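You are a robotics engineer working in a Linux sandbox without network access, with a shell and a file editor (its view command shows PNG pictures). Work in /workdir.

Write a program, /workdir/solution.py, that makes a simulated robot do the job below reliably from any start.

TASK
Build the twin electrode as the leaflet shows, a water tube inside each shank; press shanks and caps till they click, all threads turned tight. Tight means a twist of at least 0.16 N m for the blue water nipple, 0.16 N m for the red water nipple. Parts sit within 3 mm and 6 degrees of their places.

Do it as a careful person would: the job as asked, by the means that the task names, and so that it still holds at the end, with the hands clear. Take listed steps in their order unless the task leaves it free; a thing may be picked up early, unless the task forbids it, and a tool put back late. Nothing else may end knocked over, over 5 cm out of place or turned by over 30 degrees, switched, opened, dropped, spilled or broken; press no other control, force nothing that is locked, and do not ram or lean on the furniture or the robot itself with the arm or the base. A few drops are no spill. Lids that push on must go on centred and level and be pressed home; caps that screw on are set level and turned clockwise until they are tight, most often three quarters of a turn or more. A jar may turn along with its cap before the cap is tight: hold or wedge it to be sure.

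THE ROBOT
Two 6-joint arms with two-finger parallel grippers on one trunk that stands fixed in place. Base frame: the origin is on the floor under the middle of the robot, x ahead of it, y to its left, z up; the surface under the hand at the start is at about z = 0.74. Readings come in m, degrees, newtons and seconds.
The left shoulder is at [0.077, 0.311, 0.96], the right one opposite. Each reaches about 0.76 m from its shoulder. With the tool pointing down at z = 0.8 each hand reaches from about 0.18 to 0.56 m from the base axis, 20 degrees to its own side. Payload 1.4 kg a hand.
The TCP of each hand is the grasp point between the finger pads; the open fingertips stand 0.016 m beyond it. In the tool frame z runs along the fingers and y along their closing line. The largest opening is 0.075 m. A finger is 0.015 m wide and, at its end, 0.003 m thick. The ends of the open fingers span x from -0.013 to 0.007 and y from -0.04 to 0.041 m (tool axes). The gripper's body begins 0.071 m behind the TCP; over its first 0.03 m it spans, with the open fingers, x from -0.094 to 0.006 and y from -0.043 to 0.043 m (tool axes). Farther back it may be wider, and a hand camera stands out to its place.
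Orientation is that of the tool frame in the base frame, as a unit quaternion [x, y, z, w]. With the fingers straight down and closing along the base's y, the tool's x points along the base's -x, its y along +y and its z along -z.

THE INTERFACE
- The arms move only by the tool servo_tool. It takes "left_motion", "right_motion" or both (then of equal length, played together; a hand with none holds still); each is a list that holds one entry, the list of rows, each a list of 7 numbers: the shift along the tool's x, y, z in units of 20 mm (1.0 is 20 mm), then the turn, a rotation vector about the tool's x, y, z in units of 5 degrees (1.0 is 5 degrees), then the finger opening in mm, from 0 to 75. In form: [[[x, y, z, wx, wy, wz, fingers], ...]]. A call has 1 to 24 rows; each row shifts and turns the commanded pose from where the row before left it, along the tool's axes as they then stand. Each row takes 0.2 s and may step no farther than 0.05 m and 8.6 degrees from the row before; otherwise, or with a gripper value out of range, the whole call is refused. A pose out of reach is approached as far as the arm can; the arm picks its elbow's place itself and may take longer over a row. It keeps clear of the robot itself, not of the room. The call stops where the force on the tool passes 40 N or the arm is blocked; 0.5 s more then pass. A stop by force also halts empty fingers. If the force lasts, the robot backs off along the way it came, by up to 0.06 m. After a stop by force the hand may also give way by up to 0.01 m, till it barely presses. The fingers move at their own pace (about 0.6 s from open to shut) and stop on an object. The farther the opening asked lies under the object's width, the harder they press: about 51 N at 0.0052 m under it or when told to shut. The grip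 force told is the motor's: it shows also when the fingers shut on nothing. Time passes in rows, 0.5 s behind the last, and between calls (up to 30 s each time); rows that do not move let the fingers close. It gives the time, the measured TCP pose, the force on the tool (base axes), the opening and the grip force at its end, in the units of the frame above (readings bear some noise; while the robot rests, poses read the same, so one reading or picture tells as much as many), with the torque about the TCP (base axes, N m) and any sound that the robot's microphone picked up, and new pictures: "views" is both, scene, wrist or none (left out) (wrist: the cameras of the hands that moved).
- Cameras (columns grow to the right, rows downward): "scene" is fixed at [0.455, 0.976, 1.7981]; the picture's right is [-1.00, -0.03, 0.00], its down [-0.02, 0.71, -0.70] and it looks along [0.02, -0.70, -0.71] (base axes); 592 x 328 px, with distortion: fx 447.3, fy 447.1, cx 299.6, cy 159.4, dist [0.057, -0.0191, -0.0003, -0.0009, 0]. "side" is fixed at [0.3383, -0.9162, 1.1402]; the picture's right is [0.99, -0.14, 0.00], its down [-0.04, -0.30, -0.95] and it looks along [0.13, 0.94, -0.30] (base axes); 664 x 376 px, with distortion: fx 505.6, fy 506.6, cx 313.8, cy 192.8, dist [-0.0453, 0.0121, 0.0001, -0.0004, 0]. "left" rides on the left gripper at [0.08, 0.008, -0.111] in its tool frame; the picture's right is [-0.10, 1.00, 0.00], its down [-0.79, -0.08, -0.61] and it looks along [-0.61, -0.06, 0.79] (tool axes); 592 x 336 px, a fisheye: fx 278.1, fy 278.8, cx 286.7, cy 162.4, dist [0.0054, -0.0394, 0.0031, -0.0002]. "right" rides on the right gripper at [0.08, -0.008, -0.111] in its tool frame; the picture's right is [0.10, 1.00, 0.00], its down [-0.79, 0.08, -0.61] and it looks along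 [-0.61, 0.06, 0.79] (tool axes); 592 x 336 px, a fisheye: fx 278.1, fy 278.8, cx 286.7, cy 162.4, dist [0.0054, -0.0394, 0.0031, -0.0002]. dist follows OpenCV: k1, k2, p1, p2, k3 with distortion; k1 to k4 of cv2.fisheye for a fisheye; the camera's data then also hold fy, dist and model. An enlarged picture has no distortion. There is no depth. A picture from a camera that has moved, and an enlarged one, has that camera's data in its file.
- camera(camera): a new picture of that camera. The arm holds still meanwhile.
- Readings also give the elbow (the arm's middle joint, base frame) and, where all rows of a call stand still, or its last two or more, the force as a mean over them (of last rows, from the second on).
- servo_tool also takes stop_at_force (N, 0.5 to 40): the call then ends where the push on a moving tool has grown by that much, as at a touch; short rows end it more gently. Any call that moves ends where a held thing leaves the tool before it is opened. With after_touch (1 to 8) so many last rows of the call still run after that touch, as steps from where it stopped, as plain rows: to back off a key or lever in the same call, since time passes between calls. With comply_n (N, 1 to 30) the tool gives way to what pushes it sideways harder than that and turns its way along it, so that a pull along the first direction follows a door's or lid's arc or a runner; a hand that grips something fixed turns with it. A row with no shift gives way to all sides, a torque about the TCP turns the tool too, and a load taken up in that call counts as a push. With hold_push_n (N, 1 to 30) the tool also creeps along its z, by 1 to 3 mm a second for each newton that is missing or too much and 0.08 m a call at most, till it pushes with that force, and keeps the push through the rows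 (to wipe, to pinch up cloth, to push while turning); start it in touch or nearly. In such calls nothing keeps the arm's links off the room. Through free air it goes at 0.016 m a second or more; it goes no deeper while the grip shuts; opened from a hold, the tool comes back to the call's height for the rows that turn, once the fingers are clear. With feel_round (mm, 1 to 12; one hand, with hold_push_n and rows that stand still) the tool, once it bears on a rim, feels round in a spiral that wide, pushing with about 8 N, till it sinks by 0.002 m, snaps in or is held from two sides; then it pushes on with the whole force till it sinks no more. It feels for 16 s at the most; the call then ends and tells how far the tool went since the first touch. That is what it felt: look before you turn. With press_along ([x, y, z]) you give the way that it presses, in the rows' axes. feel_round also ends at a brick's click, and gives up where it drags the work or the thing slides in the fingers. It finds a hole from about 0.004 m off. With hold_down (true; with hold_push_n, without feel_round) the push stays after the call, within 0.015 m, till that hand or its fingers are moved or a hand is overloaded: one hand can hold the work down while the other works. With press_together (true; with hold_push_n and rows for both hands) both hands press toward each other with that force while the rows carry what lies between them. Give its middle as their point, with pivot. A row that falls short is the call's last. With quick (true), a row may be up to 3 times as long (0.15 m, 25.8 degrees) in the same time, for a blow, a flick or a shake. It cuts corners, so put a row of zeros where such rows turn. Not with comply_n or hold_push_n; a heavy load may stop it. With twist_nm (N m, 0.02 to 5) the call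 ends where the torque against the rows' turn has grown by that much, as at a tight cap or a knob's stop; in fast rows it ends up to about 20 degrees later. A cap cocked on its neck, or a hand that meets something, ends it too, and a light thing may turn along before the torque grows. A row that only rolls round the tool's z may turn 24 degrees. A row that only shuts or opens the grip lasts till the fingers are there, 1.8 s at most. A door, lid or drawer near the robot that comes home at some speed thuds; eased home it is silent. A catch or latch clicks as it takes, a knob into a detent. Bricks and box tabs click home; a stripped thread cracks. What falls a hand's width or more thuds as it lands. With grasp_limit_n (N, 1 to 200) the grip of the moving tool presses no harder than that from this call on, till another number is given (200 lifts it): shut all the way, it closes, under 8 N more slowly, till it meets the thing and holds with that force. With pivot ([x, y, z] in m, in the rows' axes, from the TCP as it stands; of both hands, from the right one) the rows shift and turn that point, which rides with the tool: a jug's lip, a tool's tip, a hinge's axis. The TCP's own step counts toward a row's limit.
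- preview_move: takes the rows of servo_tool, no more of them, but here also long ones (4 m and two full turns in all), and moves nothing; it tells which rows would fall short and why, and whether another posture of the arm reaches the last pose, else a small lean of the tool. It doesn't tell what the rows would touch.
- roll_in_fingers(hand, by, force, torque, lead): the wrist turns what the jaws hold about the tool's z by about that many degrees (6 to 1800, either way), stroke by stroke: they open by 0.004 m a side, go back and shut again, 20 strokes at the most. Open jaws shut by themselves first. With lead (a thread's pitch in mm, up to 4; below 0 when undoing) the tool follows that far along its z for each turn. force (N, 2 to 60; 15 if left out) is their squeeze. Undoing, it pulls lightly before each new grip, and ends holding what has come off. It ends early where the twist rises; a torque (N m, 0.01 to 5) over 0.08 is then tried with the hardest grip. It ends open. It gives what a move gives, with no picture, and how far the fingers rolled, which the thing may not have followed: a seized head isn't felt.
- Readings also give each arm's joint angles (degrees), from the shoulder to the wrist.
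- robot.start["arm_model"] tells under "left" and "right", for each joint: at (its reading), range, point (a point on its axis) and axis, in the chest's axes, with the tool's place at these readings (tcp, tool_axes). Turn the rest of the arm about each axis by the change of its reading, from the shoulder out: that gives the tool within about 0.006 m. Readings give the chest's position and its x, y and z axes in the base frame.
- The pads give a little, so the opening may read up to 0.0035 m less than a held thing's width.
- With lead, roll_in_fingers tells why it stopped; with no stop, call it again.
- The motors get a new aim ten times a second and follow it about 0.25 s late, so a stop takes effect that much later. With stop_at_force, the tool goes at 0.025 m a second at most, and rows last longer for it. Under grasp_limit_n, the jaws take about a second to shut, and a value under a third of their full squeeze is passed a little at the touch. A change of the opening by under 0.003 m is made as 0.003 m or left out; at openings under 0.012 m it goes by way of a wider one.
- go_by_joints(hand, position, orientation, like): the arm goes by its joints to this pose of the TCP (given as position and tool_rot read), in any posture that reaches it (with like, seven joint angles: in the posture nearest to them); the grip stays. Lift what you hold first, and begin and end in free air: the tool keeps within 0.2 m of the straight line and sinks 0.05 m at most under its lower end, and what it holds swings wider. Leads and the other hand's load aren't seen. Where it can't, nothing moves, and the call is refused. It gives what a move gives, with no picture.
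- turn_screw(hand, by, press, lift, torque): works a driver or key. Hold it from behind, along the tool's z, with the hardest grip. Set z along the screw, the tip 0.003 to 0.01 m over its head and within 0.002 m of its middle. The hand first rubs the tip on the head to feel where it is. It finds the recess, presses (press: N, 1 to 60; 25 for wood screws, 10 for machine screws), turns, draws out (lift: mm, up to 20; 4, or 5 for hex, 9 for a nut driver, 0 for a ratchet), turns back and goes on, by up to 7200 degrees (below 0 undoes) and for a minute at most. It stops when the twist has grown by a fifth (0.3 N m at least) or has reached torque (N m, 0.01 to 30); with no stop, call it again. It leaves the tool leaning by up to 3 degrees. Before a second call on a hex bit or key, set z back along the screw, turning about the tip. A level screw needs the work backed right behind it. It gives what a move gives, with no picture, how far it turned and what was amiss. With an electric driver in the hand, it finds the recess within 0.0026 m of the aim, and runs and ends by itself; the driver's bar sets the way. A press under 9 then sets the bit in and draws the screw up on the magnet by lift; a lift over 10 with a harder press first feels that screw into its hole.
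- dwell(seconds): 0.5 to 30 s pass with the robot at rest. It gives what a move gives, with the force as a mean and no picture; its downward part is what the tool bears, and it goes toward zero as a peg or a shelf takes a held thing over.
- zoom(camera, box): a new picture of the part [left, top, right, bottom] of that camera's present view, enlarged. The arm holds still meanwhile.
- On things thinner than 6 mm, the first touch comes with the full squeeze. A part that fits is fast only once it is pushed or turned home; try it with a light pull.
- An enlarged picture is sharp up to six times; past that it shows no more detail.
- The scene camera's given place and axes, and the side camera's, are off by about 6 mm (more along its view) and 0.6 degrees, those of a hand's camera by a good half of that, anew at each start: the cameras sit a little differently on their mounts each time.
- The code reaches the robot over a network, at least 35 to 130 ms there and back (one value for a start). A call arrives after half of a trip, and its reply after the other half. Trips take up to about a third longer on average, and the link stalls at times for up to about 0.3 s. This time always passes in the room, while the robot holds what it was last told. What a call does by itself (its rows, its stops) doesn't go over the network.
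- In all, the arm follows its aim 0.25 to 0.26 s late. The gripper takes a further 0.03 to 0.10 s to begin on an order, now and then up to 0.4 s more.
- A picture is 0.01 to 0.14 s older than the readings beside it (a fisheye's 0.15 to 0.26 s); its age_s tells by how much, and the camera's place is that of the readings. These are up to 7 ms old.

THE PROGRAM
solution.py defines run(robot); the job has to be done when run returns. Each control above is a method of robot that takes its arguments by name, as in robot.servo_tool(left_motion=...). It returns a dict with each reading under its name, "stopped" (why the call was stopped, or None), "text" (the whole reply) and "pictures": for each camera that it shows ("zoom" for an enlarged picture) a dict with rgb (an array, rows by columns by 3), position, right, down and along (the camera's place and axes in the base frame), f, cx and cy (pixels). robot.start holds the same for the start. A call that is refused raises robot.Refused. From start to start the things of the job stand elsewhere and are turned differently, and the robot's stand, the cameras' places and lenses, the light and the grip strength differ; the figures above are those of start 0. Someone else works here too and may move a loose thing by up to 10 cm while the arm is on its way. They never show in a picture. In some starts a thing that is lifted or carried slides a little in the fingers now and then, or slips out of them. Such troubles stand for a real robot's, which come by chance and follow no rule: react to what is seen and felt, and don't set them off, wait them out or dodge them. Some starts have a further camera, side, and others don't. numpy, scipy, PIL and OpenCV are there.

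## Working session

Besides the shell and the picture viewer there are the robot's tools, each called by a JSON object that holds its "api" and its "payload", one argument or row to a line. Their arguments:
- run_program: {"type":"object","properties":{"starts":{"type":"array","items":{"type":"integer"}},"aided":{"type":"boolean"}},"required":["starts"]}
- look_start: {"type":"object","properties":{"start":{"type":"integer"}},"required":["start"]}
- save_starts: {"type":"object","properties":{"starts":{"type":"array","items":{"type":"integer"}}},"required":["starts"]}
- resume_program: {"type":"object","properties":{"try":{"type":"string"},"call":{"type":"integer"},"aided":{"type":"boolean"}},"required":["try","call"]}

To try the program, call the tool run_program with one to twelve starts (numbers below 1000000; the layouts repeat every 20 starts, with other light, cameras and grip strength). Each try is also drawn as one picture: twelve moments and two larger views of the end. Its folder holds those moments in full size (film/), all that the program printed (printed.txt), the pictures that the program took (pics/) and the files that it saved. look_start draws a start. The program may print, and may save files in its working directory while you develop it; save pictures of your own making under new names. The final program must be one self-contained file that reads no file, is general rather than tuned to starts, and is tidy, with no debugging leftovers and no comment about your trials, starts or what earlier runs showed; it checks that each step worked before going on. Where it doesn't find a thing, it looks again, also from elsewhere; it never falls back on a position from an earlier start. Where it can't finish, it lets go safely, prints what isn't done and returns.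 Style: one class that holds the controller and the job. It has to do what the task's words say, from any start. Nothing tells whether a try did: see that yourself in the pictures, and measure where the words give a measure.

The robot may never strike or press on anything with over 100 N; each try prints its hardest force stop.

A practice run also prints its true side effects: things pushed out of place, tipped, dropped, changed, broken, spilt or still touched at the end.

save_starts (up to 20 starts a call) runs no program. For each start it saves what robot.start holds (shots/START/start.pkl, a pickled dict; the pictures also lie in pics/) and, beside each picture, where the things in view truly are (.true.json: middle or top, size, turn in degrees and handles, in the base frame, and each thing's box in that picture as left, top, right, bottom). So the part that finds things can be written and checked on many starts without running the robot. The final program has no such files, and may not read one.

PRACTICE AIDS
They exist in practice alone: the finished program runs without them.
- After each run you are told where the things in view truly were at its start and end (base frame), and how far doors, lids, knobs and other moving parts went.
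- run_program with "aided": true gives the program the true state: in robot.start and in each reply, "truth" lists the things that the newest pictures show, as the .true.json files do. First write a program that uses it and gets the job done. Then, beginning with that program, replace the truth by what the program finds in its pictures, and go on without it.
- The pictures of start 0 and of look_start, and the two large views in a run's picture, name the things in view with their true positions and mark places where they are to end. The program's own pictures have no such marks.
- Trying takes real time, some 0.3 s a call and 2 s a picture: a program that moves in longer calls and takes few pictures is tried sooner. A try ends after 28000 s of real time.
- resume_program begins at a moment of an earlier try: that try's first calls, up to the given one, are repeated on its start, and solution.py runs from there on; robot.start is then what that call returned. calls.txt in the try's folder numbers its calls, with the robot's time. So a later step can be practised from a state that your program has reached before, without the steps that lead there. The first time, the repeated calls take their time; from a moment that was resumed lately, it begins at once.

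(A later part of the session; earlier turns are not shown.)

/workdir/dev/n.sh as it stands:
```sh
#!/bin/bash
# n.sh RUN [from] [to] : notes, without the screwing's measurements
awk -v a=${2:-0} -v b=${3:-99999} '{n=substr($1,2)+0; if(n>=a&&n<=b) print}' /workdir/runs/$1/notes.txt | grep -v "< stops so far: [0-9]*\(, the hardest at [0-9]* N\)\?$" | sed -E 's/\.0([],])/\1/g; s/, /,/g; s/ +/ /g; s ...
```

{"api": "run_program", "payload": {
  "starts": [100,103,105,107,108,109,112,119,106,101,111,110],
  "aided": true
}}

```text
start 100: the program ran to its end; ended at 2029 s after 1071 calls; force stops 0; side effects: none; picture: runs/028_start100/film.png
truly, at the start (base frame, m): long water tube middle [0.417, 0.211, 0.791], turned -100.0 degrees; spatter sleeve middle [0.367, 0.345, 0.752], turned -39.0 degrees; short water tube middle [0.601, -0.274, 0.779], turned -83.0 degrees; spatter sleeve middle [0.44, -0.18, 0.752], turned -46.0 degrees; long shank middle [0.651, 0.148, 0.752], turned 164.0 degrees; welding cap middle [0.633, 0.402, 0.748], turned 121.0 degrees; blue water nipple middle [0.567, 0.334, 0.753], turned -104.0 degrees; blue dust cap middle [0.498, 0.275, 0.75], turned -81.0 degrees; short shank middle [0.517, -0.164, 0.752], turned 148.0 degrees; welding cap middle [0.556, -0.353, 0.748], turned -149.0 degrees; red water nipple middle [0.669, -0.158, 0.753], turned -173.0 degrees; red dust cap middle [0.346, -0.24, 0.75], turned -51.0 degrees; long shank block middle [0.417, 0.211, 0.75], turned -100.0 degrees; short shank block middle [0.601, -0.274, 0.75], turned -83.0 degrees
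truly, at the end (base frame, m): long water tube middle [0.525, 0.033, 0.807], turned -172.0 degrees; spatter sleeve middle [0.525, 0.033, 0.816], turned -28.0 degrees; short water tube middle [0.525, -0.033, 0.795], turned -40.0 degrees; spatter sleeve middle [0.525, -0.033, 0.816], turned -64.0 degrees; long shank middle [0.525, 0.033, 0.826], turned -141.0 degrees; welding cap middle [0.525, 0.033, 0.876], turned 140.0 degrees; blue water nipple middle [0.525, 0.09, 0.802], turned 107.0 degrees; blue dust cap middle [0.525, 0.09, 0.816], turned -117.0 degrees; short shank middle [0.525, -0.033, 0.814], turned 161.0 degrees; welding cap middle [0.525, -0.033, 0.852], turned -80.0 degrees; red water nipple middle [0.525, -0.09, 0.802], turned -75.0 degrees; red dust cap middle [0.525, -0.09, 0.816], turned 4.0 degrees; long shank block middle [0.417, 0.211, 0.75], turned -100.0 degrees; short shank block middle [0.6, -0.274, 0.75], turned -83.0 degrees
[848] Trying again: the long shank's welding cap does not go in
[938] Trying again: the long shank's welding cap does not go in
[1071] The twin electrode is built.
real 2502 s, cpu 286 s, sim 2029 s, calls 1071, pics 302

start 103: the program ran to its end; ended at 1761 s after 921 calls; force stops 0; side effects: none; picture: runs/028_start103/film.png
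truly, at the start (base frame, m): long water tube middle [0.504, 0.428, 0.791], turned -107.0 degrees; spatter sleeve middle [0.274, 0.261, 0.752], turned -56.0 degrees; short water tube middle [0.641, -0.08, 0.779], turned -103.0 degrees; spatter sleeve middle [0.67, -0.152, 0.752], turned -87.0 degrees; long shank middle [0.68, 0.392, 0.752], turned 10.0 degrees; welding cap middle [0.612, 0.274, 0.748], turned -33.0 degrees; blue water nipple middle [0.395, 0.188, 0.753], turned -29.0 degrees; blue dust cap middle [0.393, 0.403, 0.75], turned -47.0 degrees; short shank middle [0.441, -0.225, 0.752], turned 112.0 degrees; welding cap middle [0.469, 0.009, 0.748], turned 68.0 degrees; red water nipple middle [0.385, 0.061, 0.753], turned -135.0 degrees; red dust cap middle [0.308, 0.026, 0.75], turned 24.0 degrees; long shank block middle [0.504, 0.428, 0.75], turned -107.0 degrees; short shank block middle [0.641, -0.08, 0.75], turned -103.0 degrees
truly, at the end (base frame, m): long water tube middle [0.525, 0.183, 0.807], turned -109.0 degrees; spatter sleeve middle [0.525, 0.183, 0.816], turned -164.0 degrees; short water tube middle [0.525, 0.117, 0.795], turned -82.0 degrees; spatter sleeve middle [0.525, 0.117, 0.816], turned -52.0 degrees; long shank middle [0.525, 0.183, 0.826], turned -171.0 degrees; welding cap middle [0.525, 0.183, 0.876], turned 145.0 degrees; blue water nipple middle [0.525, 0.24, 0.802], turned 147.0 degrees; blue dust cap middle [0.525, 0.24, 0.816], turned -48.0 degrees; short shank middle [0.525, 0.117, 0.814], turned -150.0 degrees; welding cap middle [0.525, 0.117, 0.852], turned 147.0 degrees; red water nipple middle [0.525, 0.06, 0.802], turned -83.0 degrees; red dust cap middle [0.525, 0.06, 0.816], turned 76.0 degrees; long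 shank block middle [0.504, 0.428, 0.751], turned -107.0 degrees
[415] Trying again: the red dust cap is not where it was seen
[921] The twin electrode is built.
real 2095 s, cpu 231 s, sim 1761 s, calls 921, pics 242

start 105: the program ran to its end; ended at 1720 s after 953 calls; force stops 0; side effects: none; picture: runs/028_start105/film.png
truly, at the start (base frame, m): long water tube middle [0.503, 0.173, 0.791], turned -93.0 degrees; spatter sleeve middle [0.387, -0.033, 0.752], turned -73.0 degrees; short water tube middle [0.614, -0.304, 0.779], turned -67.0 degrees; spatter sleeve middle [0.379, -0.247, 0.752], turned 155.0 degrees; long shank middle [0.592, 0.062, 0.752], turned 130.0 degrees; welding cap middle [0.585, 0.248, 0.748], turned 144.0 degrees; blue water nipple middle [0.394, 0.247, 0.753], turned -59.0 degrees; blue dust cap middle [0.399, -0.134, 0.75], turned 29.0 degrees; short shank middle [0.32, -0.355, 0.752], turned 148.0 degrees; welding cap middle [0.626, -0.106, 0.748], turned 93.0 degrees; red water nipple middle [0.618, -0.071, 0.753], turned 129.0 degrees; red dust cap middle [0.333, -0.171, 0.75], turned -23.0 degrees; long shank block middle [0.503, 0.173, 0.75], turned -93.0 degrees; short shank block middle [0.614, -0.304, 0.75], turned -67.0 degrees
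truly, at the end (base frame, m): long water tube middle [0.525, -0.067, 0.807], turned -83.0 degrees; spatter sleeve middle [0.525, -0.068, 0.816], turned -128.0 degrees; short water tube middle [0.525, -0.133, 0.795], turned -31.0 degrees; spatter sleeve middle [0.524, -0.133, 0.816], turned 130.0 degrees; long shank middle [0.525, -0.067, 0.826], turned -136.0 degrees; welding cap middle [0.525, -0.067, 0.876], turned 91.0 degrees; blue water nipple middle [0.525, -0.01, 0.802], turned 140.0 degrees; blue dust cap middle [0.525, -0.01, 0.816], turned 32.0 degrees; short shank middle [0.525, -0.133, 0.814], turned -120.0 degrees; welding cap middle [0.525, -0.133, 0.852], turned 141.0 degrees; red water nipple middle [0.525, -0.19, 0.802], turned 37.0 degrees; red dust cap middle [0.525, -0.19, 0.816], turned -72.0 degrees; long shank block middle [0.503, 0.173, 0.75], turned -93.0 degrees; short shank block middle [0.614, -0.303, 0.75], turned -67.0 degrees
[953] The twin electrode is built.
real 2169 s, cpu 250 s, sim 1720 s, calls 953, pics 245

start 107: the program ran to its end; ended at 1767 s after 939 calls; force stops 2, the hardest at 40 N; side effects: none; picture: runs/028_start107/film.png
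truly, at the start (base frame, m): long water tube middle [0.567, 0.349, 0.791], turned -99.0 degrees; spatter sleeve middle [0.38, 0.17, 0.752], turned -60.0 degrees; short water tube middle [0.554, -0.129, 0.779], turned -58.0 degrees; spatter sleeve middle [0.385, -0.066, 0.752], turned 9.0 degrees; long shank middle [0.684, 0.047, 0.752], turned -124.0 degrees; welding cap middle [0.375, 0.547, 0.748], turned -126.0 degrees; blue water nipple middle [0.41, 0.346, 0.753], turned -76.0 degrees; blue dust cap middle [0.502, 0.281, 0.75], turned 160.0 degrees; short shank middle [0.486, -0.287, 0.752], turned 59.0 degrees; welding cap middle [0.649, -0.239, 0.748], turned -59.0 degrees; red water nipple middle [0.596, 0.038, 0.753], turned -151.0 degrees; red dust cap middle [0.515, -0.216, 0.75], turned 63.0 degrees; long shank block middle [0.567, 0.349, 0.75], turned -99.0 degrees; short shank block middle [0.554, -0.129, 0.75], turned -58.0 degrees
truly, at the end (base frame, m): long water tube middle [0.525, 0.133, 0.807], turned -128.0 degrees; spatter sleeve middle [0.525, 0.133, 0.816], turned -27.0 degrees; short water tube middle [0.525, 0.067, 0.795], turned -8.0 degrees; spatter sleeve middle [0.525, 0.067, 0.816], turned 42.0 degrees; long shank middle [0.525, 0.133, 0.826], turned -37.0 degrees; welding cap middle [0.525, 0.133, 0.876], turned 90.0 degrees; blue water nipple middle [0.525, 0.19, 0.802], turned 41.0 degrees; blue dust cap middle [0.525, 0.19, 0.816], turned 117.0 degrees; short shank middle [0.525, 0.067, 0.814], turned -175.0 degrees; welding cap middle [0.525, 0.067, 0.852], turned -112.0 degrees; red water nipple middle [0.525, 0.01, 0.802], turned 114.0 degrees; red dust cap middle [0.525, 0.01, 0.816], turned 55.0 degrees; long shank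 block middle [0.567, 0.349, 0.75], turned -99.0 degrees; short shank block middle [0.554, -0.126, 0.75], turned -58.0 degrees
[62] Trying again: the blue water nipple is not where it was seen
[350] Trying again: the right arm was stopped: stopped in row 6 (right hand): the force on the tool passed its limit at 40 N (the readings are from after the stop); the commanded pose is now the measured one
[351] Trying again: the right arm was stopped: stopped in row 2 (right hand): the force on the tool passed its limit at 40 N (the readings are from after the stop); the commanded pose is now the measured one
[939] The twin electrode is built.
real 2183 s, cpu 264 s, sim 1767 s, calls 939, pics 256

start 108: the program ran to its end; ended at 1971 s after 1056 calls; force stops 0; side effects: none; picture: runs/028_start108/film.png
truly, at the start (base frame, m): long water tube middle [0.529, 0.396, 0.791], turned -78.0 degrees; spatter sleeve middle [0.384, 0.505, 0.752], turned -57.0 degrees; short water tube middle [0.636, -0.1, 0.779], turned -100.0 degrees; spatter sleeve middle [0.56, -0.277, 0.752], turned -162.0 degrees; long shank middle [0.582, 0.279, 0.752], turned -55.0 degrees; welding cap middle [0.317, 0.232, 0.748], turned -43.0 degrees; blue water nipple middle [0.458, 0.423, 0.753], turned -24.0 degrees; blue dust cap middle [0.551, 0.48, 0.75], turned -21.0 degrees; short shank middle [0.634, 0.012, 0.752], turned 161.0 degrees; welding cap middle [0.498, -0.046, 0.748], turned -156.0 degrees; red water nipple middle [0.394, -0.05, 0.753], turned 106.0 degrees; red dust cap middle [0.431, 0.083, 0.75], turned -45.0 degrees; long shank block middle [0.529, 0.396, 0.75], turned -78.0 degrees
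truly, at the end (base frame, m): long water tube middle [0.525, 0.183, 0.807], turned -80.0 degrees; spatter sleeve middle [0.525, 0.183, 0.816], turned -81.0 degrees; short water tube middle [0.525, 0.117, 0.795], turned -70.0 degrees; spatter sleeve middle [0.526, 0.117, 0.816], turned -91.0 degrees; long shank middle [0.525, 0.183, 0.826], turned 160.0 degrees; welding cap middle [0.525, 0.183, 0.876], turned 141.0 degrees; blue water nipple middle [0.525, 0.24, 0.802], turned 94.0 degrees; blue dust cap middle [0.525, 0.24, 0.816], turned -81.0 degrees; short shank middle [0.525, 0.117, 0.814], turned -150.0 degrees; welding cap middle [0.525, 0.117, 0.852], turned -140.0 degrees; red water nipple middle [0.525, 0.06, 0.802], turned -130.0 degrees; red dust cap middle [0.525, 0.06, 0.816], turned -12.0 degrees; long shank block middle [0.527, 0.398, 0.75], turned -80.0 degrees
[847] Trying again: the long shank's welding cap does not go in
[920] Trying again: the long shank's welding cap does not go in
[1056] The twin electrode is built.
real 2488 s, cpu 325 s, sim 1971 s, calls 1056, pics 293

start 109: the program ran to its end; ended at 1712 s after 931 calls; force stops 0; side effects: none; picture: runs/028_start109/film.png
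truly, at the start (base frame, m): long water tube middle [0.564, 0.319, 0.791], turned -95.0 degrees; spatter sleeve middle [0.425, 0.328, 0.752], turned 39.0 degrees; short water tube middle [0.474, -0.209, 0.779], turned -59.0 degrees; spatter sleeve middle [0.411, 0.057, 0.752], turned 90.0 degrees; long shank middle [0.349, 0.059, 0.752], turned -86.0 degrees; welding cap middle [0.605, 0.191, 0.748], turned -69.0 degrees; blue water nipple middle [0.349, -0.011, 0.753], turned -60.0 degrees; blue dust cap middle [0.533, 0.22, 0.75], turned -131.0 degrees; short shank middle [0.383, -0.364, 0.752], turned -151.0 degrees; welding cap middle [0.594, -0.175, 0.748], turned 80.0 degrees; red water nipple middle [0.33, -0.36, 0.753], turned 124.0 degrees; red dust cap middle [0.43, -0.05, 0.75], turned -121.0 degrees; long shank block middle [0.564, 0.319, 0.75], turned -95.0 degrees; short shank block middle [0.474, -0.209, 0.75], turned -59.0 degrees
truly, at the end (base frame, m): long water tube middle [0.525, 0.083, 0.807], turned -131.0 degrees; spatter sleeve middle [0.525, 0.083, 0.816], turned 27.0 degrees; short water tube middle [0.525, 0.017, 0.795], turned 0.0 degrees; spatter sleeve middle [0.525, 0.017, 0.816], turned 122.0 degrees; long shank middle [0.525, 0.083, 0.826], turned 149.0 degrees; welding cap middle [0.525, 0.083, 0.876], turned -150.0 degrees; blue water nipple middle [0.525, 0.14, 0.802], turned -133.0 degrees; blue dust cap middle [0.525, 0.14, 0.816], turned -148.0 degrees; short shank middle [0.525, 0.017, 0.814], turned -84.0 degrees; welding cap middle [0.525, 0.017, 0.852], turned -160.0 degrees; red water nipple middle [0.525, -0.04, 0.802], turned 75.0 degrees; red dust cap middle [0.525, -0.04, 0.816], turned -139.0 degrees; short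 shank block middle [0.474, -0.209, 0.75], turned -59.0 degrees; long shank block middle [0.564, 0.319, 0.75], turned -95.0 degrees
[218] Trying again: the right arm was stopped: stopped in row 5 (right hand): the held thing left the tool; the commanded pose is now the measured one
[931] The twin electrode is built.
real 2106 s, cpu 233 s, sim 1712 s, calls 931, pics 252

start 112: the program ran to its end; ended at 1636 s after 886 calls; force stops 0; side effects: none; picture: runs/028_start112/film.png
truly, at the start (base frame, m): long water tube middle [0.414, 0.242, 0.791], turned -98.0 degrees; spatter sleeve middle [0.424, 0.137, 0.752], turned 96.0 degrees; short water tube middle [0.561, -0.195, 0.779], turned -80.0 degrees; spatter sleeve middle [0.597, -0.294, 0.752], turned 22.0 degrees; long shank middle [0.358, 0.134, 0.752], turned 19.0 degrees; welding cap middle [0.429, 0.311, 0.748], turned -103.0 degrees; blue water nipple middle [0.531, 0.423, 0.753], turned -119.0 degrees; blue dust cap middle [0.658, 0.139, 0.75], turned 100.0 degrees; short shank middle [0.676, -0.035, 0.752], turned -28.0 degrees; welding cap middle [0.341, 0.014, 0.748], turned -57.0 degrees; red water nipple middle [0.423, 0.027, 0.753], turned -142.0 degrees; red dust cap middle [0.637, 0.101, 0.75], turned 69.0 degrees; long shank block middle [0.414, 0.242, 0.75], turned -98.0 degrees; short shank block middle [0.561, -0.195, 0.75], turned -80.0 degrees
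truly, at the end (base frame, m): long water tube middle [0.525, 0.083, 0.807], turned -160.0 degrees; spatter sleeve middle [0.524, 0.082, 0.816], turned 151.0 degrees; short water tube middle [0.525, 0.017, 0.795], turned -40.0 degrees; spatter sleeve middle [0.525, 0.017, 0.816], turned 91.0 degrees; long shank middle [0.525, 0.083, 0.826], turned 178.0 degrees; welding cap middle [0.525, 0.083, 0.876], turned 139.0 degrees; blue water nipple middle [0.525, 0.14, 0.802], turned 79.0 degrees; blue dust cap middle [0.525, 0.14, 0.816], turned 126.0 degrees; short shank middle [0.525, 0.017, 0.814], turned 160.0 degrees; welding cap middle [0.525, 0.017, 0.852], turned -150.0 degrees; red water nipple middle [0.525, -0.04, 0.802], turned 149.0 degrees; red dust cap middle [0.525, -0.04, 0.816], turned 70.0 degrees; long shank block middle [0.414, 0.242, 0.75], turned -98.0 degrees; short shank block middle [0.561, -0.194, 0.75], turned -80.0 degrees
[886] The twin electrode is built.
real 2000 s, cpu 213 s, sim 1636 s, calls 886, pics 234

start 119: the program ran to its end; ended at 1738 s after 936 calls; force stops 0; side effects: none; picture: runs/028_start119/film.png
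truly, at the start (base frame, m): long water tube middle [0.502, 0.305, 0.791], turned -92.0 degrees; spatter sleeve middle [0.352, 0.282, 0.752], turned -44.0 degrees; short water tube middle [0.503, -0.167, 0.779], turned -114.0 degrees; spatter sleeve middle [0.415, 0.053, 0.752], turned 116.0 degrees; long shank middle [0.664, 0.318, 0.752], turned -87.0 degrees; welding cap middle [0.409, 0.143, 0.748], turned -1.0 degrees; blue water nipple middle [0.459, 0.483, 0.753], turned 18.0 degrees; blue dust cap middle [0.537, 0.413, 0.75], turned -56.0 degrees; short shank middle [0.497, -0.074, 0.752], turned -42.0 degrees; welding cap middle [0.569, -0.078, 0.748], turned 85.0 degrees; red water nipple middle [0.617, 0.041, 0.753], turned 166.0 degrees; red dust cap middle [0.643, -0.136, 0.75], turned 75.0 degrees; long shank block middle [0.502, 0.305, 0.75], turned -92.0 degrees; short shank block middle [0.503, -0.167, 0.75], turned -114.0 degrees
truly, at the end (base frame, m): long water tube middle [0.525, 0.133, 0.807], turned -110.0 degrees; spatter sleeve middle [0.525, 0.133, 0.816], turned -33.0 degrees; short water tube middle [0.525, 0.067, 0.795], turned -130.0 degrees; spatter sleeve middle [0.525, 0.067, 0.816], turned 60.0 degrees; long shank middle [0.525, 0.133, 0.826], turned 110.0 degrees; welding cap middle [0.525, 0.133, 0.876], turned 112.0 degrees; blue water nipple middle [0.525, 0.19, 0.802], turned -71.0 degrees; blue dust cap middle [0.525, 0.19, 0.816], turned -93.0 degrees; short shank middle [0.525, 0.067, 0.814], turned 164.0 degrees; welding cap middle [0.525, 0.067, 0.852], turned -91.0 degrees; red water nipple middle [0.525, 0.01, 0.802], turned -167.0 degrees; red dust cap middle [0.525, 0.01, 0.816], turned 79.0 degrees; long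 shank block middle [0.502, 0.305, 0.75], turned -92.0 degrees; short shank block middle [0.502, -0.167, 0.75], turned -114.0 degrees
[62] Trying again: the blue water nipple is not where it was seen
[882] Trying again: the short shank's welding cap is not made out in the hand
[936] The twin electrode is built.
real 2173 s, cpu 228 s, sim 1738 s, calls 936, pics 252

start 106: the program ran to its end; ended at 2102 s after 1135 calls; force stops 0; side effects: none; picture: runs/028_start106/film.png
truly, at the start (base frame, m): long water tube middle [0.529, 0.234, 0.791], turned -107.0 degrees; spatter sleeve middle [0.655, -0.001, 0.752], turned 42.0 degrees; short water tube middle [0.473, -0.275, 0.779], turned -86.0 degrees; spatter sleeve middle [0.593, -0.169, 0.752], turned 96.0 degrees; long shank middle [0.432, 0.183, 0.752], turned 12.0 degrees; welding cap middle [0.339, 0.327, 0.748], turned -17.0 degrees; blue water nipple middle [0.466, 0.356, 0.753], turned 16.0 degrees; blue dust cap middle [0.656, 0.253, 0.75], turned 71.0 degrees; short shank middle [0.609, -0.382, 0.752], turned -14.0 degrees; welding cap middle [0.454, -0.36, 0.748], turned -179.0 degrees; red water nipple middle [0.576, -0.297, 0.753], turned 150.0 degrees; red dust cap middle [0.346, -0.114, 0.75], turned -168.0 degrees; short shank block middle [0.473, -0.275, 0.75], turned -86.0 degrees; long shank block middle [0.529, 0.234, 0.75], turned -107.0 degrees
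truly, at the end (base frame, m): long water tube middle [0.525, 0.033, 0.807], turned -151.0 degrees; spatter sleeve middle [0.525, 0.033, 0.816], turned 35.0 degrees; short water tube middle [0.525, -0.033, 0.795], turned 1.0 degrees; spatter sleeve middle [0.525, -0.034, 0.816], turned 180.0 degrees; long shank middle [0.525, 0.033, 0.826], turned 174.0 degrees; welding cap middle [0.525, 0.033, 0.876], turned 134.0 degrees; blue water nipple middle [0.525, 0.09, 0.802], turned 155.0 degrees; blue dust cap middle [0.525, 0.09, 0.816], turned 39.0 degrees; short shank middle [0.525, -0.033, 0.814], turned 160.0 degrees; welding cap middle [0.525, -0.033, 0.852], turned -82.0 degrees; red water nipple middle [0.525, -0.09, 0.802], turned -66.0 degrees; red dust cap middle [0.525, -0.09, 0.816], turned -103.0 degrees; short shank block middle [0.473, -0.274, 0.751], turned -86.0 degrees; long shank block middle [0.528, 0.234, 0.75], turned -107.0 degrees
[897] Trying again: the long shank's welding cap does not go in
[996] Trying again: the long shank's welding cap does not go in
[1135] The twin electrode is built.
real 2687 s, cpu 334 s, sim 2102 s, calls 1135, pics 308

start 101: the program ran to its end; ended at 2248 s after 1182 calls; force stops 0; side effects: none; picture: runs/028_start101/film.png
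truly, at the start (base frame, m): long water tube middle [0.416, 0.303, 0.791], turned -86.0 degrees; spatter sleeve middle [0.571, 0.399, 0.752], turned -146.0 degrees; short water tube middle [0.471, -0.079, 0.779], turned -96.0 degrees; spatter sleeve middle [0.544, -0.211, 0.752], turned 13.0 degrees; long shank middle [0.583, 0.063, 0.752], turned 94.0 degrees; welding cap middle [0.656, 0.406, 0.748], turned 83.0 degrees; blue water nipple middle [0.433, 0.132, 0.753], turned 179.0 degrees; blue dust cap middle [0.475, 0.37, 0.75], turned -38.0 degrees; short shank middle [0.66, -0.019, 0.752], turned -23.0 degrees; welding cap middle [0.44, -0.346, 0.748], turned 144.0 degrees; red water nipple middle [0.655, -0.156, 0.753], turned -155.0 degrees; red dust cap middle [0.558, -0.163, 0.75], turned 90.0 degrees; long shank block middle [0.416, 0.303, 0.75], turned -86.0 degrees; short shank block middle [0.471, -0.079, 0.75], turned -96.0 degrees
truly, at the end (base frame, m): long water tube middle [0.525, 0.133, 0.807], turned -50.0 degrees; spatter sleeve middle [0.525, 0.133, 0.816], turned 139.0 degrees; short water tube middle [0.525, 0.067, 0.795], turned -70.0 degrees; spatter sleeve middle [0.524, 0.067, 0.816], turned 24.0 degrees; long shank middle [0.525, 0.133, 0.826], turned 120.0 degrees; welding cap middle [0.525, 0.133, 0.876], turned 178.0 degrees; blue water nipple middle [0.525, 0.19, 0.802], turned 90.0 degrees; blue dust cap middle [0.525, 0.19, 0.816], turned -94.0 degrees; short shank middle [0.525, 0.067, 0.814], turned 160.0 degrees; welding cap middle [0.525, 0.067, 0.852], turned -79.0 degrees; red water nipple middle [0.525, 0.01, 0.802], turned -94.0 degrees; red dust cap middle [0.525, 0.01, 0.816], turned 145.0 degrees; long shank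 block middle [0.416, 0.303, 0.75], turned -86.0 degrees
[840] Trying again: the long shank's welding cap is not where it was seen
[967] Trying again: the long shank's welding cap does not go in
[1054] Trying again: the long shank's welding cap does not go in
[1182] The twin electrode is built.
real 2795 s, cpu 403 s, sim 2248 s, calls 1182, pics 314

start 111: the program ran to its end; ended at 1776 s after 956 calls; force stops 0; side effects: none; picture: runs/028_start111/film.png
truly, at the start (base frame, m): long water tube middle [0.445, 0.257, 0.791], turned -90.0 degrees; spatter sleeve middle [0.339, 0.161, 0.752], turned 27.0 degrees; short water tube middle [0.541, -0.184, 0.779], turned -101.0 degrees; spatter sleeve middle [0.311, -0.277, 0.752], turned -47.0 degrees; long shank middle [0.349, 0.337, 0.752], turned -11.0 degrees; welding cap middle [0.383, 0.068, 0.748], turned 2.0 degrees; blue water nipple middle [0.537, 0.231, 0.753], turned 45.0 degrees; blue dust cap middle [0.67, 0.144, 0.75], turned -125.0 degrees; short shank middle [0.679, -0.267, 0.752], turned 95.0 degrees; welding cap middle [0.33, 0.009, 0.748], turned 150.0 degrees; red water nipple middle [0.452, 0.011, 0.753], turned -55.0 degrees; red dust cap middle [0.376, 0.003, 0.75], turned 140.0 degrees; long shank block middle [0.445, 0.257, 0.75], turned -90.0 degrees; short shank block middle [0.541, -0.184, 0.75], turned -101.0 degrees
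truly, at the end (base frame, m): long water tube middle [0.525, 0.083, 0.807], turned -160.0 degrees; spatter sleeve middle [0.525, 0.083, 0.816], turned 53.0 degrees; short water tube middle [0.525, 0.017, 0.795], turned -110.0 degrees; spatter sleeve middle [0.525, 0.017, 0.816], turned -55.0 degrees; long shank middle [0.525, 0.083, 0.826], turned 160.0 degrees; welding cap middle [0.525, 0.083, 0.876], turned 150.0 degrees; blue water nipple middle [0.525, 0.14, 0.802], turned 144.0 degrees; blue dust cap middle [0.525, 0.14, 0.816], turned -131.0 degrees; short shank middle [0.525, 0.017, 0.814], turned -134.0 degrees; welding cap middle [0.525, 0.017, 0.852], turned -111.0 degrees; red water nipple middle [0.525, -0.04, 0.802], turned 153.0 degrees; red dust cap middle [0.525, -0.04, 0.816], turned 96.0 degrees; long shank block middle [0.445, 0.257, 0.75], turned -90.0 degrees; short shank block middle [0.542, -0.185, 0.751], turned -101.0 degrees
[236] Trying again: the red water nipple is not where it was seen
[742] Trying again: the short shank's sleeve is not where it was seen
[750] Trying again: the short shank's sleeve is not where it was seen
[758] Trying again: the short shank's sleeve is not where it was seen
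[766] Trying again: the short shank's sleeve is not where it was seen
[774] Trying again: the short shank's sleeve is not where it was seen
[782] Trying again: the short shank's sleeve is not where it was seen
[956] The twin electrode is built.
real 2196 s, cpu 263 s, sim 1776 s, calls 956, pics 265

start 110: the program ran to its end; ended at 1792 s after 962 calls; force stops 0; side effects: none; picture: runs/028_start110/film.png
truly, at the start (base frame, m): long water tube middle [0.529, 0.279, 0.791], turned -91.0 degrees; spatter sleeve middle [0.458, 0.341, 0.752], turned -124.0 degrees; short water tube middle [0.542, -0.188, 0.779], turned -93.0 degrees; spatter sleeve middle [0.349, -0.162, 0.752], turned -165.0 degrees; long shank middle [0.44, 0.106, 0.755], turned -114.0 degrees; welding cap middle [0.726, 0.422, 0.748], turned 152.0 degrees; blue water nipple middle [0.376, 0.28, 0.753], turned -107.0 degrees; blue dust cap middle [0.599, 0.144, 0.75], turned 164.0 degrees; short shank middle [0.416, -0.107, 0.752], turned 89.0 degrees; welding cap middle [0.535, -0.294, 0.748], turned -90.0 degrees; red water nipple middle [0.606, -0.115, 0.753], turned 135.0 degrees; red dust cap middle [0.619, -0.27, 0.75], turned -12.0 degrees; short shank block middle [0.542, -0.188, 0.75], turned -93.0 degrees; long shank block middle [0.529, 0.279, 0.75], turned -91.0 degrees
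truly, at the end (base frame, m): long water tube middle [0.525, 0.083, 0.807], turned -79.0 degrees; spatter sleeve middle [0.525, 0.083, 0.816], turned -117.0 degrees; short water tube middle [0.525, 0.017, 0.795], turned -110.0 degrees; spatter sleeve middle [0.525, 0.017, 0.816], turned -157.0 degrees; long shank middle [0.525, 0.083, 0.826], turned 70.0 degrees; welding cap middle [0.525, 0.083, 0.876], turned 109.0 degrees; blue water nipple middle [0.525, 0.14, 0.802], turned 2.0 degrees; blue dust cap middle [0.525, 0.14, 0.816], turned 136.0 degrees; short shank middle [0.525, 0.017, 0.814], turned -174.0 degrees; welding cap middle [0.525, 0.017, 0.852], turned -131.0 degrees; red water nipple middle [0.525, -0.04, 0.802], turned 160.0 degrees; red dust cap middle [0.525, -0.04, 0.816], turned 36.0 degrees; long shank block middle [0.529, 0.279, 0.75], turned -91.0 degrees; short shank block middle [0.541, -0.188, 0.75], turned -93.0 degrees
[73] Trying again: the blue water nipple is not where it was seen
[962] The twin electrode is built.
real 2223 s, cpu 267 s, sim 1792 s, calls 962, pics 273
```

```bash
cd /workdir/dev; W=170 ./n.sh 028_start100 770 1010
```

```text
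[770 t1444] last look [0.95] [0.4,-2.4,-0.7,-12.3,0.1,-0]
[776 t1458] closed left width 15.2 in hand [5.9,0,19.3] [-0.92,-0,-0.4]
[777 t1459] STEP long shank's welding cap held
[777 t1459] setting 6.6 watcher 7.1
[784 t1477] m [-2.9,-0.1,154.9] -> [-0.7,-1.1,156.6] lean [-4.8,2.4] [97,78] true [-3,-1,157] tilt 3 b [-4,-0,-0]
[790 t1488] m [1.5,-0,139.8] -> [1.8,0.3,139.8] lean [-0.4,0.3] [99,71] true [0,0,141] tilt 8 b [-3,0,-1]
[794 t1496] m [0.2,0.2,140.4] -> [0.1,0.3,140.4] lean [-0.3,-0.4] [97,72] true [-2,0,141] tilt 9 b [-3,0,-0]
[802 t1510] m [0.8,-0.3,136] -> [0.7,-0.4,135.8] lean [-0.7,0.2] [97,72] true [-1,0,137] tilt 9 b [-3,-0,-0]
[806 t1516] m [-0.6,0.1,139.9] -> [-0.5,0.5,139.7] lean [0.4,-0.3] [97,74] true [-2,0,141] tilt 10 b [-3,-1,-0]
[811 t1525] m [1.5,0.2,134.8] -> [1,0,135.4] lean [1,-0.2] [98,79] true [-1,0,136] tilt 9 b [-3,-1,-1]
[815 t1532] m [-0.8,0.2,140.8] -> [-0.2,0.1,140.2] lean [-0.8,0.5] [97,72] true [-2,0,141] tilt 8 b [-3,-1,-0]
[823 t1546] m [0.8,0.3,135.4] -> [0.6,0.4,135.8] lean [-0.4,0] [97,68] true [-1,0,137] tilt 9 b [-3,-1,-1]
[827 t1553] m [-0.4,0.3,141.1] -> [-0.5,-0,141] lean [0.2,-0.4] [96,70] true [-2,0,142] tilt 9 b [-3,-1,-0]
[835 t1567] m [0.7,0.6,135.9] -> [1.1,0.9,135.8] lean [-0.3,0.4] [97,71] true [-1,1,137] tilt 9 b [-3,0,-0]
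[840 t1576] m [-0.2,0.2,140.1] -> [-0.2,-0,140] lean [0.1,-0] [97,71] true [-2,0,141] tilt 9 b [-3,-0,-0]
[848 t1591] m [1,-0.5,135.6] -> [0.9,-0.4,135.6] lean [-0.2,0.1] [98,73] true [-1,0,136] tilt 9 b [-3,-1,-0]
[848 t1591] PRINT Trying again: the long shank's welding cap does not go in
[848 t1591] RECOVER long shank's welding cap held False
[850 t1594] recovered held
[850 t1594] STEP long shank's welding cap held
[850 t1594] setting 6.5 watcher 6.9
[856 t1606] m [-0.7,1.5,153.2] -> [-0.9,2,153.6] lean [0.8,0.7] [100,78] true [-2,3,154] tilt 10 b [-1,1,-1]
[861 t1615] m [1,1.1,139.3] -> [1.2,1,138.9] lean [-0.3,1.1] [100,74] true [0,2,139] tilt 10 b [0,2,-1]
[867 t1625] m [-1.2,-0.2,138.6] -> [-1,-0.2,138.8] lean [-0.2,-0.6] [97,71] true [-3,0,139] tilt 12 b [-0,1,-1]
[877 t1641] m [0.6,-0.3,136.3] -> [0.7,-0.7,136.3] lean [-0.6,2.8] [97,76] true [-1,0,137] tilt 11 b [0,2,-1]
[882 t1650] m [-0,-0.1,139.1] -> [0.1,-0.1,138.9] lean [-1.1,-0.3] [94,76] true [-2,0,139] tilt 14 b [-0,1,-1]
[891 t1666] m [0.1,-0.9,136.5] -> [-0.4,-0.7,136.6] lean [0.3,0.3] [97,78] true [-2,0,137] tilt 13 b [-0,0,-1]
[897 t1677] m [0.1,1,138.9] -> [0.8,0.7,139.1] lean [-0.5,0.3] [94,76] true [-1,1,140] tilt 14 b [-0,1,-1]
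[905 t1691] m [0.3,0.1,136.9] -> [-0.1,0.4,136.7] lean [1.4,-0.2] [94,75] true [-1,1,137] tilt 14 b [0,1,-1]
[911 t1703] m [-0.2,-0.4,140.7] -> [-0.2,-0.7,140.3] lean [-0.7,-0.5] [94,76] true [-2,0,141] tilt 14 b [-0,1,-0]
[920 t1719] m [-0.8,-0.7,136.4] -> [-0.7,-0.9,136.5] lean [0,1.5] [94,78] true [-2,0,137] tilt 13 b [-0,1,-1]
[926 t1730] m [1.4,0.6,140.7] -> [1.4,0.3,140.6] lean [-1.2,-1] [97,74] true [0,1,141] tilt 15 b [-0,2,-1]
[931 t1738] m [0.1,-0.7,138.1] -> [0.1,-0.1,138.4] lean [-0.4,0.2] [97,74] true [-2,1,139] tilt 14 b [0,1,-1]
[938 t1752] m [-0.1,-0.5,136.7] -> [0,-0.5,136.6] lean [-0.6,-0.8] [100,75] true [-2,0,137] tilt 14 b [0,1,-1]
[938 t1752] PRINT Trying again: the long shank's welding cap does not go in
[938 t1752] RECOVER long shank's welding cap held True
[947 t1782] recovered loose
[947 t1782] STEP long shank's welding cap loose
[950 t1785] identify left [0.78,0.1] [345,2,8] [-0.86,-0.51,0]
[953 t1794] identify left [0.8,0.14] [347,3,8] [-0.87,-0.49,0]
[953 t1794] plan left tilt 53.0 open 34 total 5.9 direct
[956 t1806] last look [0.89] [0.1,0.6,1.4,-0.1,0.2,-0]
[962 t1819] closed left width 15.2 in hand [3.8,0,18.1] [-0.8,-0,-0.6]
[963 t1820] STEP long shank's welding cap held
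[963 t1820] setting 6.9 watcher 7.5
[970 t1836] m [-0.7,1.5,155] -> [-1.2,2.8,155.4] lean [0.2,-1.3] [100,75] true [-2,2,155] tilt 1 b [-0,2,-0]
[974 t1843] m [-0.8,-1.2,138.6] -> [-0.6,-1,138.3] lean [-1.7,-0] [100,80] true [-2,-1,139] tilt 2 b [-1,1,-0]
[978 t1849] m [-0.4,-0.8,139.5] -> [-0.5,-0.9,139.6] lean [0.8,0.1] [100,80] true [-2,-1,140] tilt 2 b [-1,1,-0]
[981 t1853] m [1.1,-0.9,134.8] -> [1.1,-0.4,134.9] lean [0.1,1] [97,92] true [0,-1,135] tilt 2 b [-0,1,-0]
[987 t1863] m [0,0,134] -> [0.2,0,134] lean [0.7,0.3] [99,97] true [-1,0,134] tilt 1 b [-1,-0,-1]
[987 t1863] STEP long shank's welding cap set
[1000 t1893] regrip left width 15.6 watcher 8.4 ['left','right']
[1003 t1894] m [-0.5,-0.1,133.6] -> [0.2,0.3,134.1] lean [-0.3,-1] [98,100] true [-1,0,134] tilt 1 b [-2,-1,-0]
[1005 t1898] < heard: snap
[1006 t1904] press 21 snap tilt 26.0
[1008 t1904] m [0.4,0.4,126] -> [-0.1,0.2,125.9] lean [1.7,-0.7] [100,100] true [-1,0,126] tilt 0 b [-1,-1,0]
```

```bash
cd /workdir/dev; W=200 ./n.sh 028_start107 310 375; W=200 ./n.sh 028_start111 730 800; W=200 ./n.sh 028_start119 850 936
```

```text
[310 t592] stroke 17 20 0.07
[311 t592] m [-0,0,46.5] -> [0,-0.4,46.3] lean [-0.2,1] [98] true [-0,-0,46] tilt 0 b [-2,-1,-2]
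[317 t607] stroke 17 20 0.06
[318 t607] m [-0,-0,46.3] -> [0,-0.3,45.3] lean [-0.3,0.4] [96] true [-0,-0,45] tilt 0 b [-4,-2,-3]
[325 t624] stroke 17 20 0.07
[326 t624] m [0,0,45.3] -> [0,-0.4,44.7] lean [-0.3,0.5] [96] true [-0,-0,45] tilt 0 b [-7,-4,-6]
[333 t641] stroke 17 20 0.06
[334 t641] m [0,0,44.7] -> [0,-0.4,44.4] lean [-0.4,0.7] [97] true [-0,-0,44] tilt 0 b [-8,-4,-9]
[340 t657] stroke 17 20 0.02
[341 t657] m [-0,0,44.4] -> [0,-0.2,43.8] lean [-0.3,0.4] [95] true [-0,-0,44] tilt 0 b [-8,-4,-10]
[348 t674] stroke 17 20 0.0
[349 t674] m [0,0,43.8] -> [-0.1,-0.3,43.3] lean [-0.2,0.5] [96] true [-0,-0,43] tilt 0 b [-18,-10,-21]
[350 t674] < stopped in row 6 (right hand): the force on the tool passed its limit at 40 N (the readings are from after the stop); the commanded pose is now the measured one
[350 t676] PRINT Trying again: the right arm was stopped: stopped in row 6 (right hand): the force on the tool passed its limit at 40 N (the readings are from after the stop); the commanded pose is no
[350 t676] RECOVER red water nipple set False
[351 t676] < stopped in row 2 (right hand): the force on the tool passed its limit at 40 N (the readings are from after the stop); the commanded pose is now the measured one
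[351 t677] PRINT Trying again: the right arm was stopped: stopped in row 2 (right hand): the force on the tool passed its limit at 40 N (the readings are from after the stop); the commanded pose is no
[351 t677] RECOVER red water nipple set False
[355 t684] m [0,-0,43.3] -> [0,-0,43] lean [-0.3,-0.3] [96] true [-0,-0,43] tilt 0 b [0,-1,-0]
[355 t684] recovered set
[355 t684] STEP red water nipple set
[368 t712] stroke 17 20 0.04
[369 t712] m [-0,-0,43] -> [0,-0.3,42.8] lean [-0.2,0.6] [96] true [-0,-0,43] tilt 0 b [-1,-1,-1]
[375 t727] stroke 17 20 0.16
[735 t1334] m [-0,0,64] -> [0.5,0.3,64.2] lean [-0.7,-0.1] [78,86] true [-1,1,64] tilt 0 b [-1,-1,-1]
[735 t1334] STEP short shank's sleeve loose
[736 t1340] AIM OFF right [-1.1,-4.3,-0.7] [2.6,0,0.3]
[738 t1341] identify right [0.92,0.92] [307,-284,13] [0,0.01,1]
[738 t1341] plan left tilt 48.0 open 46 total 3.9 direct
[742 t1351] last look [0.43] [-11.4,-11,1.6,0.6,-0,0]
[742 t1351] PRINT Trying again: the short shank's sleeve is not where it was seen
[742 t1351] RECOVER short shank's sleeve loose False
[742 t1351] recovered loose
[742 t1351] STEP short shank's sleeve loose
[744 t1359] AIM OFF right [-1.3,4.9,-2.7] [-2.3,-1.4,-0.3]
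[746 t1360] identify right [0.99,0.99] [306,-278,13] [0,-0,1]
[746 t1360] plan left tilt 48.0 open 46 total 3.9 direct
[747 t1364] AIM OFF right [1,3.7,4.5] [-0.6,-2.6,0.2]
[750 t1370] last look [0.46] [12.8,18.4,1.5,-0.6,0.4,0]
[750 t1370] PRINT Trying again: the short shank's sleeve is not where it was seen
[750 t1370] RECOVER short shank's sleeve loose False
[750 t1370] recovered loose
[750 t1370] STEP short shank's sleeve loose
[752 t1378] AIM OFF right [-1.2,4.4,-3.7] [-2.6,-1.5,-0.1]
[754 t1379] identify right [0.98,0.98] [306,-279,13] [0,-0,1]
[754 t1379] plan left tilt 48.0 open 46 total 3.8 direct
[758 t1390] last look [0.54] [17.7,2.9,2.8,-0.7,-0.1,-0]
[758 t1390] PRINT Trying again: the short shank's sleeve is not where it was seen
[758 t1390] RECOVER short shank's sleeve loose False
[758 t1390] recovered loose
[758 t1390] STEP short shank's sleeve loose
[760 t1398] AIM OFF right [-2.4,5.6,-2.2] [-2.2,-1.5,-0.4]
[762 t1399] identify right [0.98,0.98] [306,-279,13] [-0,-0,1]
[762 t1399] plan left tilt 48.0 open 46 total 3.9 direct
[766 t1409] last look [0.55] [5.6,17.1,3,-0.3,-0.7,-0]
[766 t1409] PRINT Trying again: the short shank's sleeve is not where it was seen
[766 t1409] RECOVER short shank's sleeve loose False
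[766 t1409] recovered loose
[766 t1409] STEP short shank's sleeve loose
[768 t1417] AIM OFF right [-2.6,5.1,-2.6] [-2.5,-1.6,-0.2]
[770 t1418] identify right [0.99,0.99] [306,-279,13] [0,-0,1]
[770 t1418] plan left tilt 48.0 open 46 total 3.8 direct
[774 t1429] last look [0.54] [18.6,0.6,2.6,0.6,0.7,0]
[774 t1429] PRINT Trying again: the short shank's sleeve is not where it was seen
[774 t1429] RECOVER short shank's sleeve loose False
[774 t1429] recovered loose
[774 t1429] STEP short shank's sleeve loose
[776 t1437] AIM OFF right [-1.5,3.7,-1.6] [-2.3,-1.4,-0.3]
[778 t1438] identify right [0.98,0.98] [306,-279,13] [0,-0,1]
[778 t1438] plan left tilt 48.0 open 46 total 3.9 direct
[779 t1442] AIM OFF right [1.7,2.8,3.2] [-0.3,-2.4,0.4]
[782 t1448] last look [0.41] [20.6,-6.6,1.4,0.4,0.6,0]
[782 t1448] PRINT Trying again: the short shank's sleeve is not where it was seen
[782 t1448] RECOVER short shank's sleeve loose False
[782 t1448] recovered loose
[782 t1448] STEP short shank's sleeve loose
[784 t1457] AIM OFF right [-1.9,5.1,-3.4] [-2.7,-1.5,-0.4]
[786 t1458] identify right [0.97,0.97] [306,-278,13] [-0,-0,1]
[786 t1458] plan left tilt 48.0 open 46 total 3.9 direct
[790 t1468] last look [0.61] [10.9,14.5,3,-0.1,-0.7,-0]
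[794 t1477] closed left width 28.6 in hand [10.4,0,19.5] [-0.74,-0,-0.67]
[795 t1478] STEP short shank's sleeve held
[795 t1478] setting 7.0 watcher 8.1
[798 t1491] AIM OFF right [-2.4,2.8,2] [0.7,-2.3,-1]
[851 t1562] identify right [0.7,0.01] [399,-64,8] [0.5,0.87,0.01]
[854 t1569] identify right [0.87,0.16] [402,-67,8] [0.5,0.87,0.01]
[854 t1569] plan right tilt 90.0 open 34 total 7.9 direct
[857 t1580] last look [0.87] [0.4,2.1,0.7,0.7,0,0]
[861 t1588] closed right width 15.4 in hand [6.2,-0,10.6] [-1,0,0]
[862 t1590] STEP short shank's welding cap held
[862 t1590] setting 10.2 watcher 8.9
[868 t1604] m [-0.7,-1,131] -> [1,1.4,130.3] lean [1.2,0.9] [89,94] true [1,2,131] tilt 1 b [0,0,0]
[874 t1615] m [1.8,-0.6,113.3] -> [1.4,0.3,116.3] lean [-0.4,-0.2] [52,91] true [-1,1,117] tilt 1 b [2,-0,-4]
[879 t1624] m [-0.2,-0.2,115.7] -> [-0.2,-0.3,115.4] lean [-1.4,0.4] [75,92] true [-2,0,116] tilt 1 b [2,-1,-3]
[882 t1629] m [-0.5,0.3,111] -> [-0.2,0.4,111] lean [0.4,-0.6] [0,92] true [-2,1,112] tilt 1 b [2,-1,-3]
[882 t1629] SEARCH
[882 t1629] m [0.4,0.8,110.9] -> [0.3,0.5,110.9] lean [0.4,-1.5] [0,94] true [-2,1,112] tilt 1 b [2,-1,-3]
[882 t1629] PRINT Trying again: the short shank's welding cap is not made out in the hand
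[882 t1629] RECOVER short shank's welding cap held False
[884 t1640] recovered held
[884 t1640] STEP short shank's welding cap held
[884 t1640] setting 11.0 watcher 7.2
[892 t1654] m [0.2,-0.3,133.4] -> [0,-0.2,130.7] lean [1.8,-0.5] [89,97] true [-0,0,131] tilt 1 b [0,0,0]
[898 t1664] m [2.2,-1.3,115.3] -> [0.3,-0.9,118.3] lean [-0.2,1] [94,91] true [-0,-1,119] tilt 2 b [2,-1,-3]
[901 t1669] m [-0.5,-0,110.9] -> [-0.5,-0.3,110.3] lean [-1.8,-0.5] [100,95] true [-0,0,110] tilt 3 b [1,-1,-2]
[907 t1678] m [-0,0,110] -> [-0.1,-0.1,109.6] lean [0.7,-0.4] [100,99] true [-0,0,110] tilt 1 b [1,0,-4]
[907 t1678] STEP short shank's welding cap set
[922 t1714] regrip left width 15.4 watcher 8.8 ['left','right']
[925 t1714] m [0.3,1.3,110.1] -> [0.2,0.4,109.8] lean [0.9,0.3] [100,100] true [-0,0,110] tilt 2 b [-1,-1,-2]
[927 t1718] < heard: snap
[928 t1725] press 21 snap tilt 18.0
[930 t1725] m [-0.2,0.4,102.3] -> [-0.2,0.3,102] lean [1.9,-1] [100,94] true [-0,0,102] tilt 0 b [-1,-2,-1]
[934 t1730] m [0,0,102] -> [-0.1,0.2,101.9] lean [1.4,-0.5] [99,98] true [-0,0,102] tilt 0 b [-1,-1,-2]
[936 t1738] PRINT The twin electrode is built.
```

```bash
cd /workdir/dev; cat pv.py; W=170 ./n.sh 028_start108 765 812 | head -20; echo; W=170 ./n.sh 028_start106 815 860 | head -20; echo; W=170 ./n.sh 028_start101 880 930 | head -20; python3 pv.py 028_start107 317:350
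```

```text
"""python3 dev/pv.py RUN calls... : pictures with the fitted outlines (cyan: guess, magenta: fit)"""
from off import *
def pic(r,i,size=None):
    d=r.d; v=r.view(i); m=v.meta; im=v.rgb[:,:,::-1].copy(); d.holder.pose=m['holder']
    for p in d.parts: p.state,p.pose=m['parts'][p.name]
    for b,T in zip(d.blocks,m['blocks']): b.pose=T
    if 'fit' in m:
        by={t.name:t for t in [d.holder]+d.parts}; ts=[by[k] for k in m['fit'][1] if k in by]
        for t in ts[-2:]:
            if t.pose is not None and t is not d.holder and not os.environ.get('NOGUESS'): dots(im,d.edges(v,t)[1],(255,255,0),.6)
        v.pose=m['fit'][0]
        for t in ts: t.pose=m['fit'][1][t.name]
        for t in ts: dots(im,d.edges(v,t)[1],(255,0,255),1.1)
    return cv2.resize(im,None,fx=size/im.shape[1],fy=size/im.shape[1],interpolation=cv2.INTER_AREA) if size else im
if __name__=='__main__':
    r=Run(sys.argv[1]); ns=[m['n'] for m in r.metas]; I=[]
    for a in sys.argv[2:]:
        if a.startswith('-'): I+=range(len(ns)+int(a),len(ns))
        elif ':' in a: lo,hi=map(int,a.split(':')); I+=[i for i,n in enumerate(ns) if lo<=n<=hi]
        else: I.append(ns.index(int(a)))
    cols=min(len(I),4 if len(I)!=6 else 3) if len(I)<13 else 6; size=int(os.environ.get('SIZE',min(500,1440//cols)))
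    sheet([pic(r,i,size) for i in I],cols,labels=['%d %s'%(ns[i],r.metas[i]['camera']) for i in I])
[769 t1435] closed left width 15.4 in hand [7.2,0,16.5] [-0.94,-0,-0.34]
[770 t1437] STEP long shank's welding cap held
[770 t1437] setting 7.5 watcher 7.8
[776 t1450] m [-2.6,0.4,153.9] -> [-3.2,0.2,154.4] lean [-5.9,6] [93,60] true [-5,3,155] tilt 2 b [-2,0,-2]
[776 t1450] setting 7.1 watcher 7.3
[784 t1469] m [-2.1,-0.3,153.7] -> [-1.7,-0.1,153.7] lean [-0.5,0.5] [94,57] true [-2,1,154] tilt 10 b [-2,-0,-2]
[788 t1475] m [0,1.5,139.8] -> [0.5,0.9,139.7] lean [-0.8,-0.1] [92,53] true [-0,2,140] tilt 11 b [-2,1,-1]
[796 t1489] m [0.4,-1.6,136.2] -> [0.4,-1.5,136] lean [-0.2,0.3] [93,51] true [-0,-0,137] tilt 11 b [-2,-0,-1]
[802 t1501] m [-0.9,0.4,138.9] -> [-0.9,0.2,138.8] lean [0.4,-0.6] [92,52] true [-2,2,140] tilt 12 b [-2,0,-2]
[810 t1515] m [0.4,-0.8,135.9] -> [0.4,-0.2,136.2] lean [-0.5,0.7] [94,65] true [-1,1,137] tilt 11 b [-2,-0,-2]

[815 t1520] m [0.4,0.8,139] -> [1,0.6,139.4] lean [-3.5,2.2] [95,60] true [1,1,140] tilt 12 b [-3,1,-1]
[820 t1528] m [1.1,-0.3,139.3] -> [0.9,-0,139] lean [-0.4,0.2] [87,64] true [1,-0,140] tilt 16 b [-2,1,-1]
[825 t1536] m [-0.2,-0.6,139.2] -> [-0.1,-0.5,139.1] lean [0.1,0.3] [89,67] true [-0,-0,140] tilt 17 b [-3,1,-1]
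[834 t1550] m [0.2,-0.5,136.5] -> [0.1,-0.2,136.8] lean [0,-0.3] [79,69] true [-0,-1,138] tilt 17 b [-3,0,-1]
[840 t1561] m [-0.4,0.5,139.3] -> [-0.2,-0.1,139.4] lean [-0.1,0.4] [92,62] true [-0,-0,140] tilt 17 b [-3,0,-1]
[850 t1577] m [1.4,0.4,136.8] -> [0.7,0.5,136.7] lean [1.3,0.2] [85,69] true [1,-0,138] tilt 17 b [-2,0,-1]
[855 t1585] m [-0.4,0.6,139.6] -> [-0.2,0.6,139.5] lean [-0.9,-0.3] [87,69] true [-1,-0,140] tilt 16 b [-2,1,-1]

[887 t1703] m [-3,0,154.3] -> [-1.7,-0.8,154.4] lean [-6.1,4.9] [86,62] true [-7,-2,155] tilt 1 b [-3,-1,-1]
[887 t1703] setting 7.0 watcher 7.3
[895 t1721] m [-2.9,-0.8,155.2] -> [-2.5,-0.7,155] lean [-1.2,0.4] [95,46] true [-7,-3,156] tilt 9 b [-3,-0,-1]
[900 t1730] m [0.6,-0.4,139.5] -> [0.7,-0.5,139.4] lean [-0.5,-0.3] [93,46] true [-4,-2,140] tilt 10 b [-2,-1,-1]
[908 t1744] m [0.7,-0.5,135.8] -> [0.5,-0.6,135.9] lean [-0.1,0.2] [95,58] true [-4,-2,137] tilt 10 b [-2,-1,-1]
[913 t1752] m [-0.6,0.5,140] -> [-0.4,0.7,139.8] lean [0.5,-0.1] [97,46] true [-5,-1,141] tilt 11 b [-2,-1,-1]
[921 t1766] m [0.2,-0.4,135.7] -> [0.5,-0.4,135.9] lean [-0.7,0.2] [97,49] true [-4,-2,137] tilt 10 b [-2,-1,-1]
[925 t1772] m [-0.5,-0.7,139.3] -> [-0.6,-0.9,139.5] lean [-0.2,-0.3] [93,43] true [-5,-2,140] tilt 11 b [-3,-1,-1]
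```

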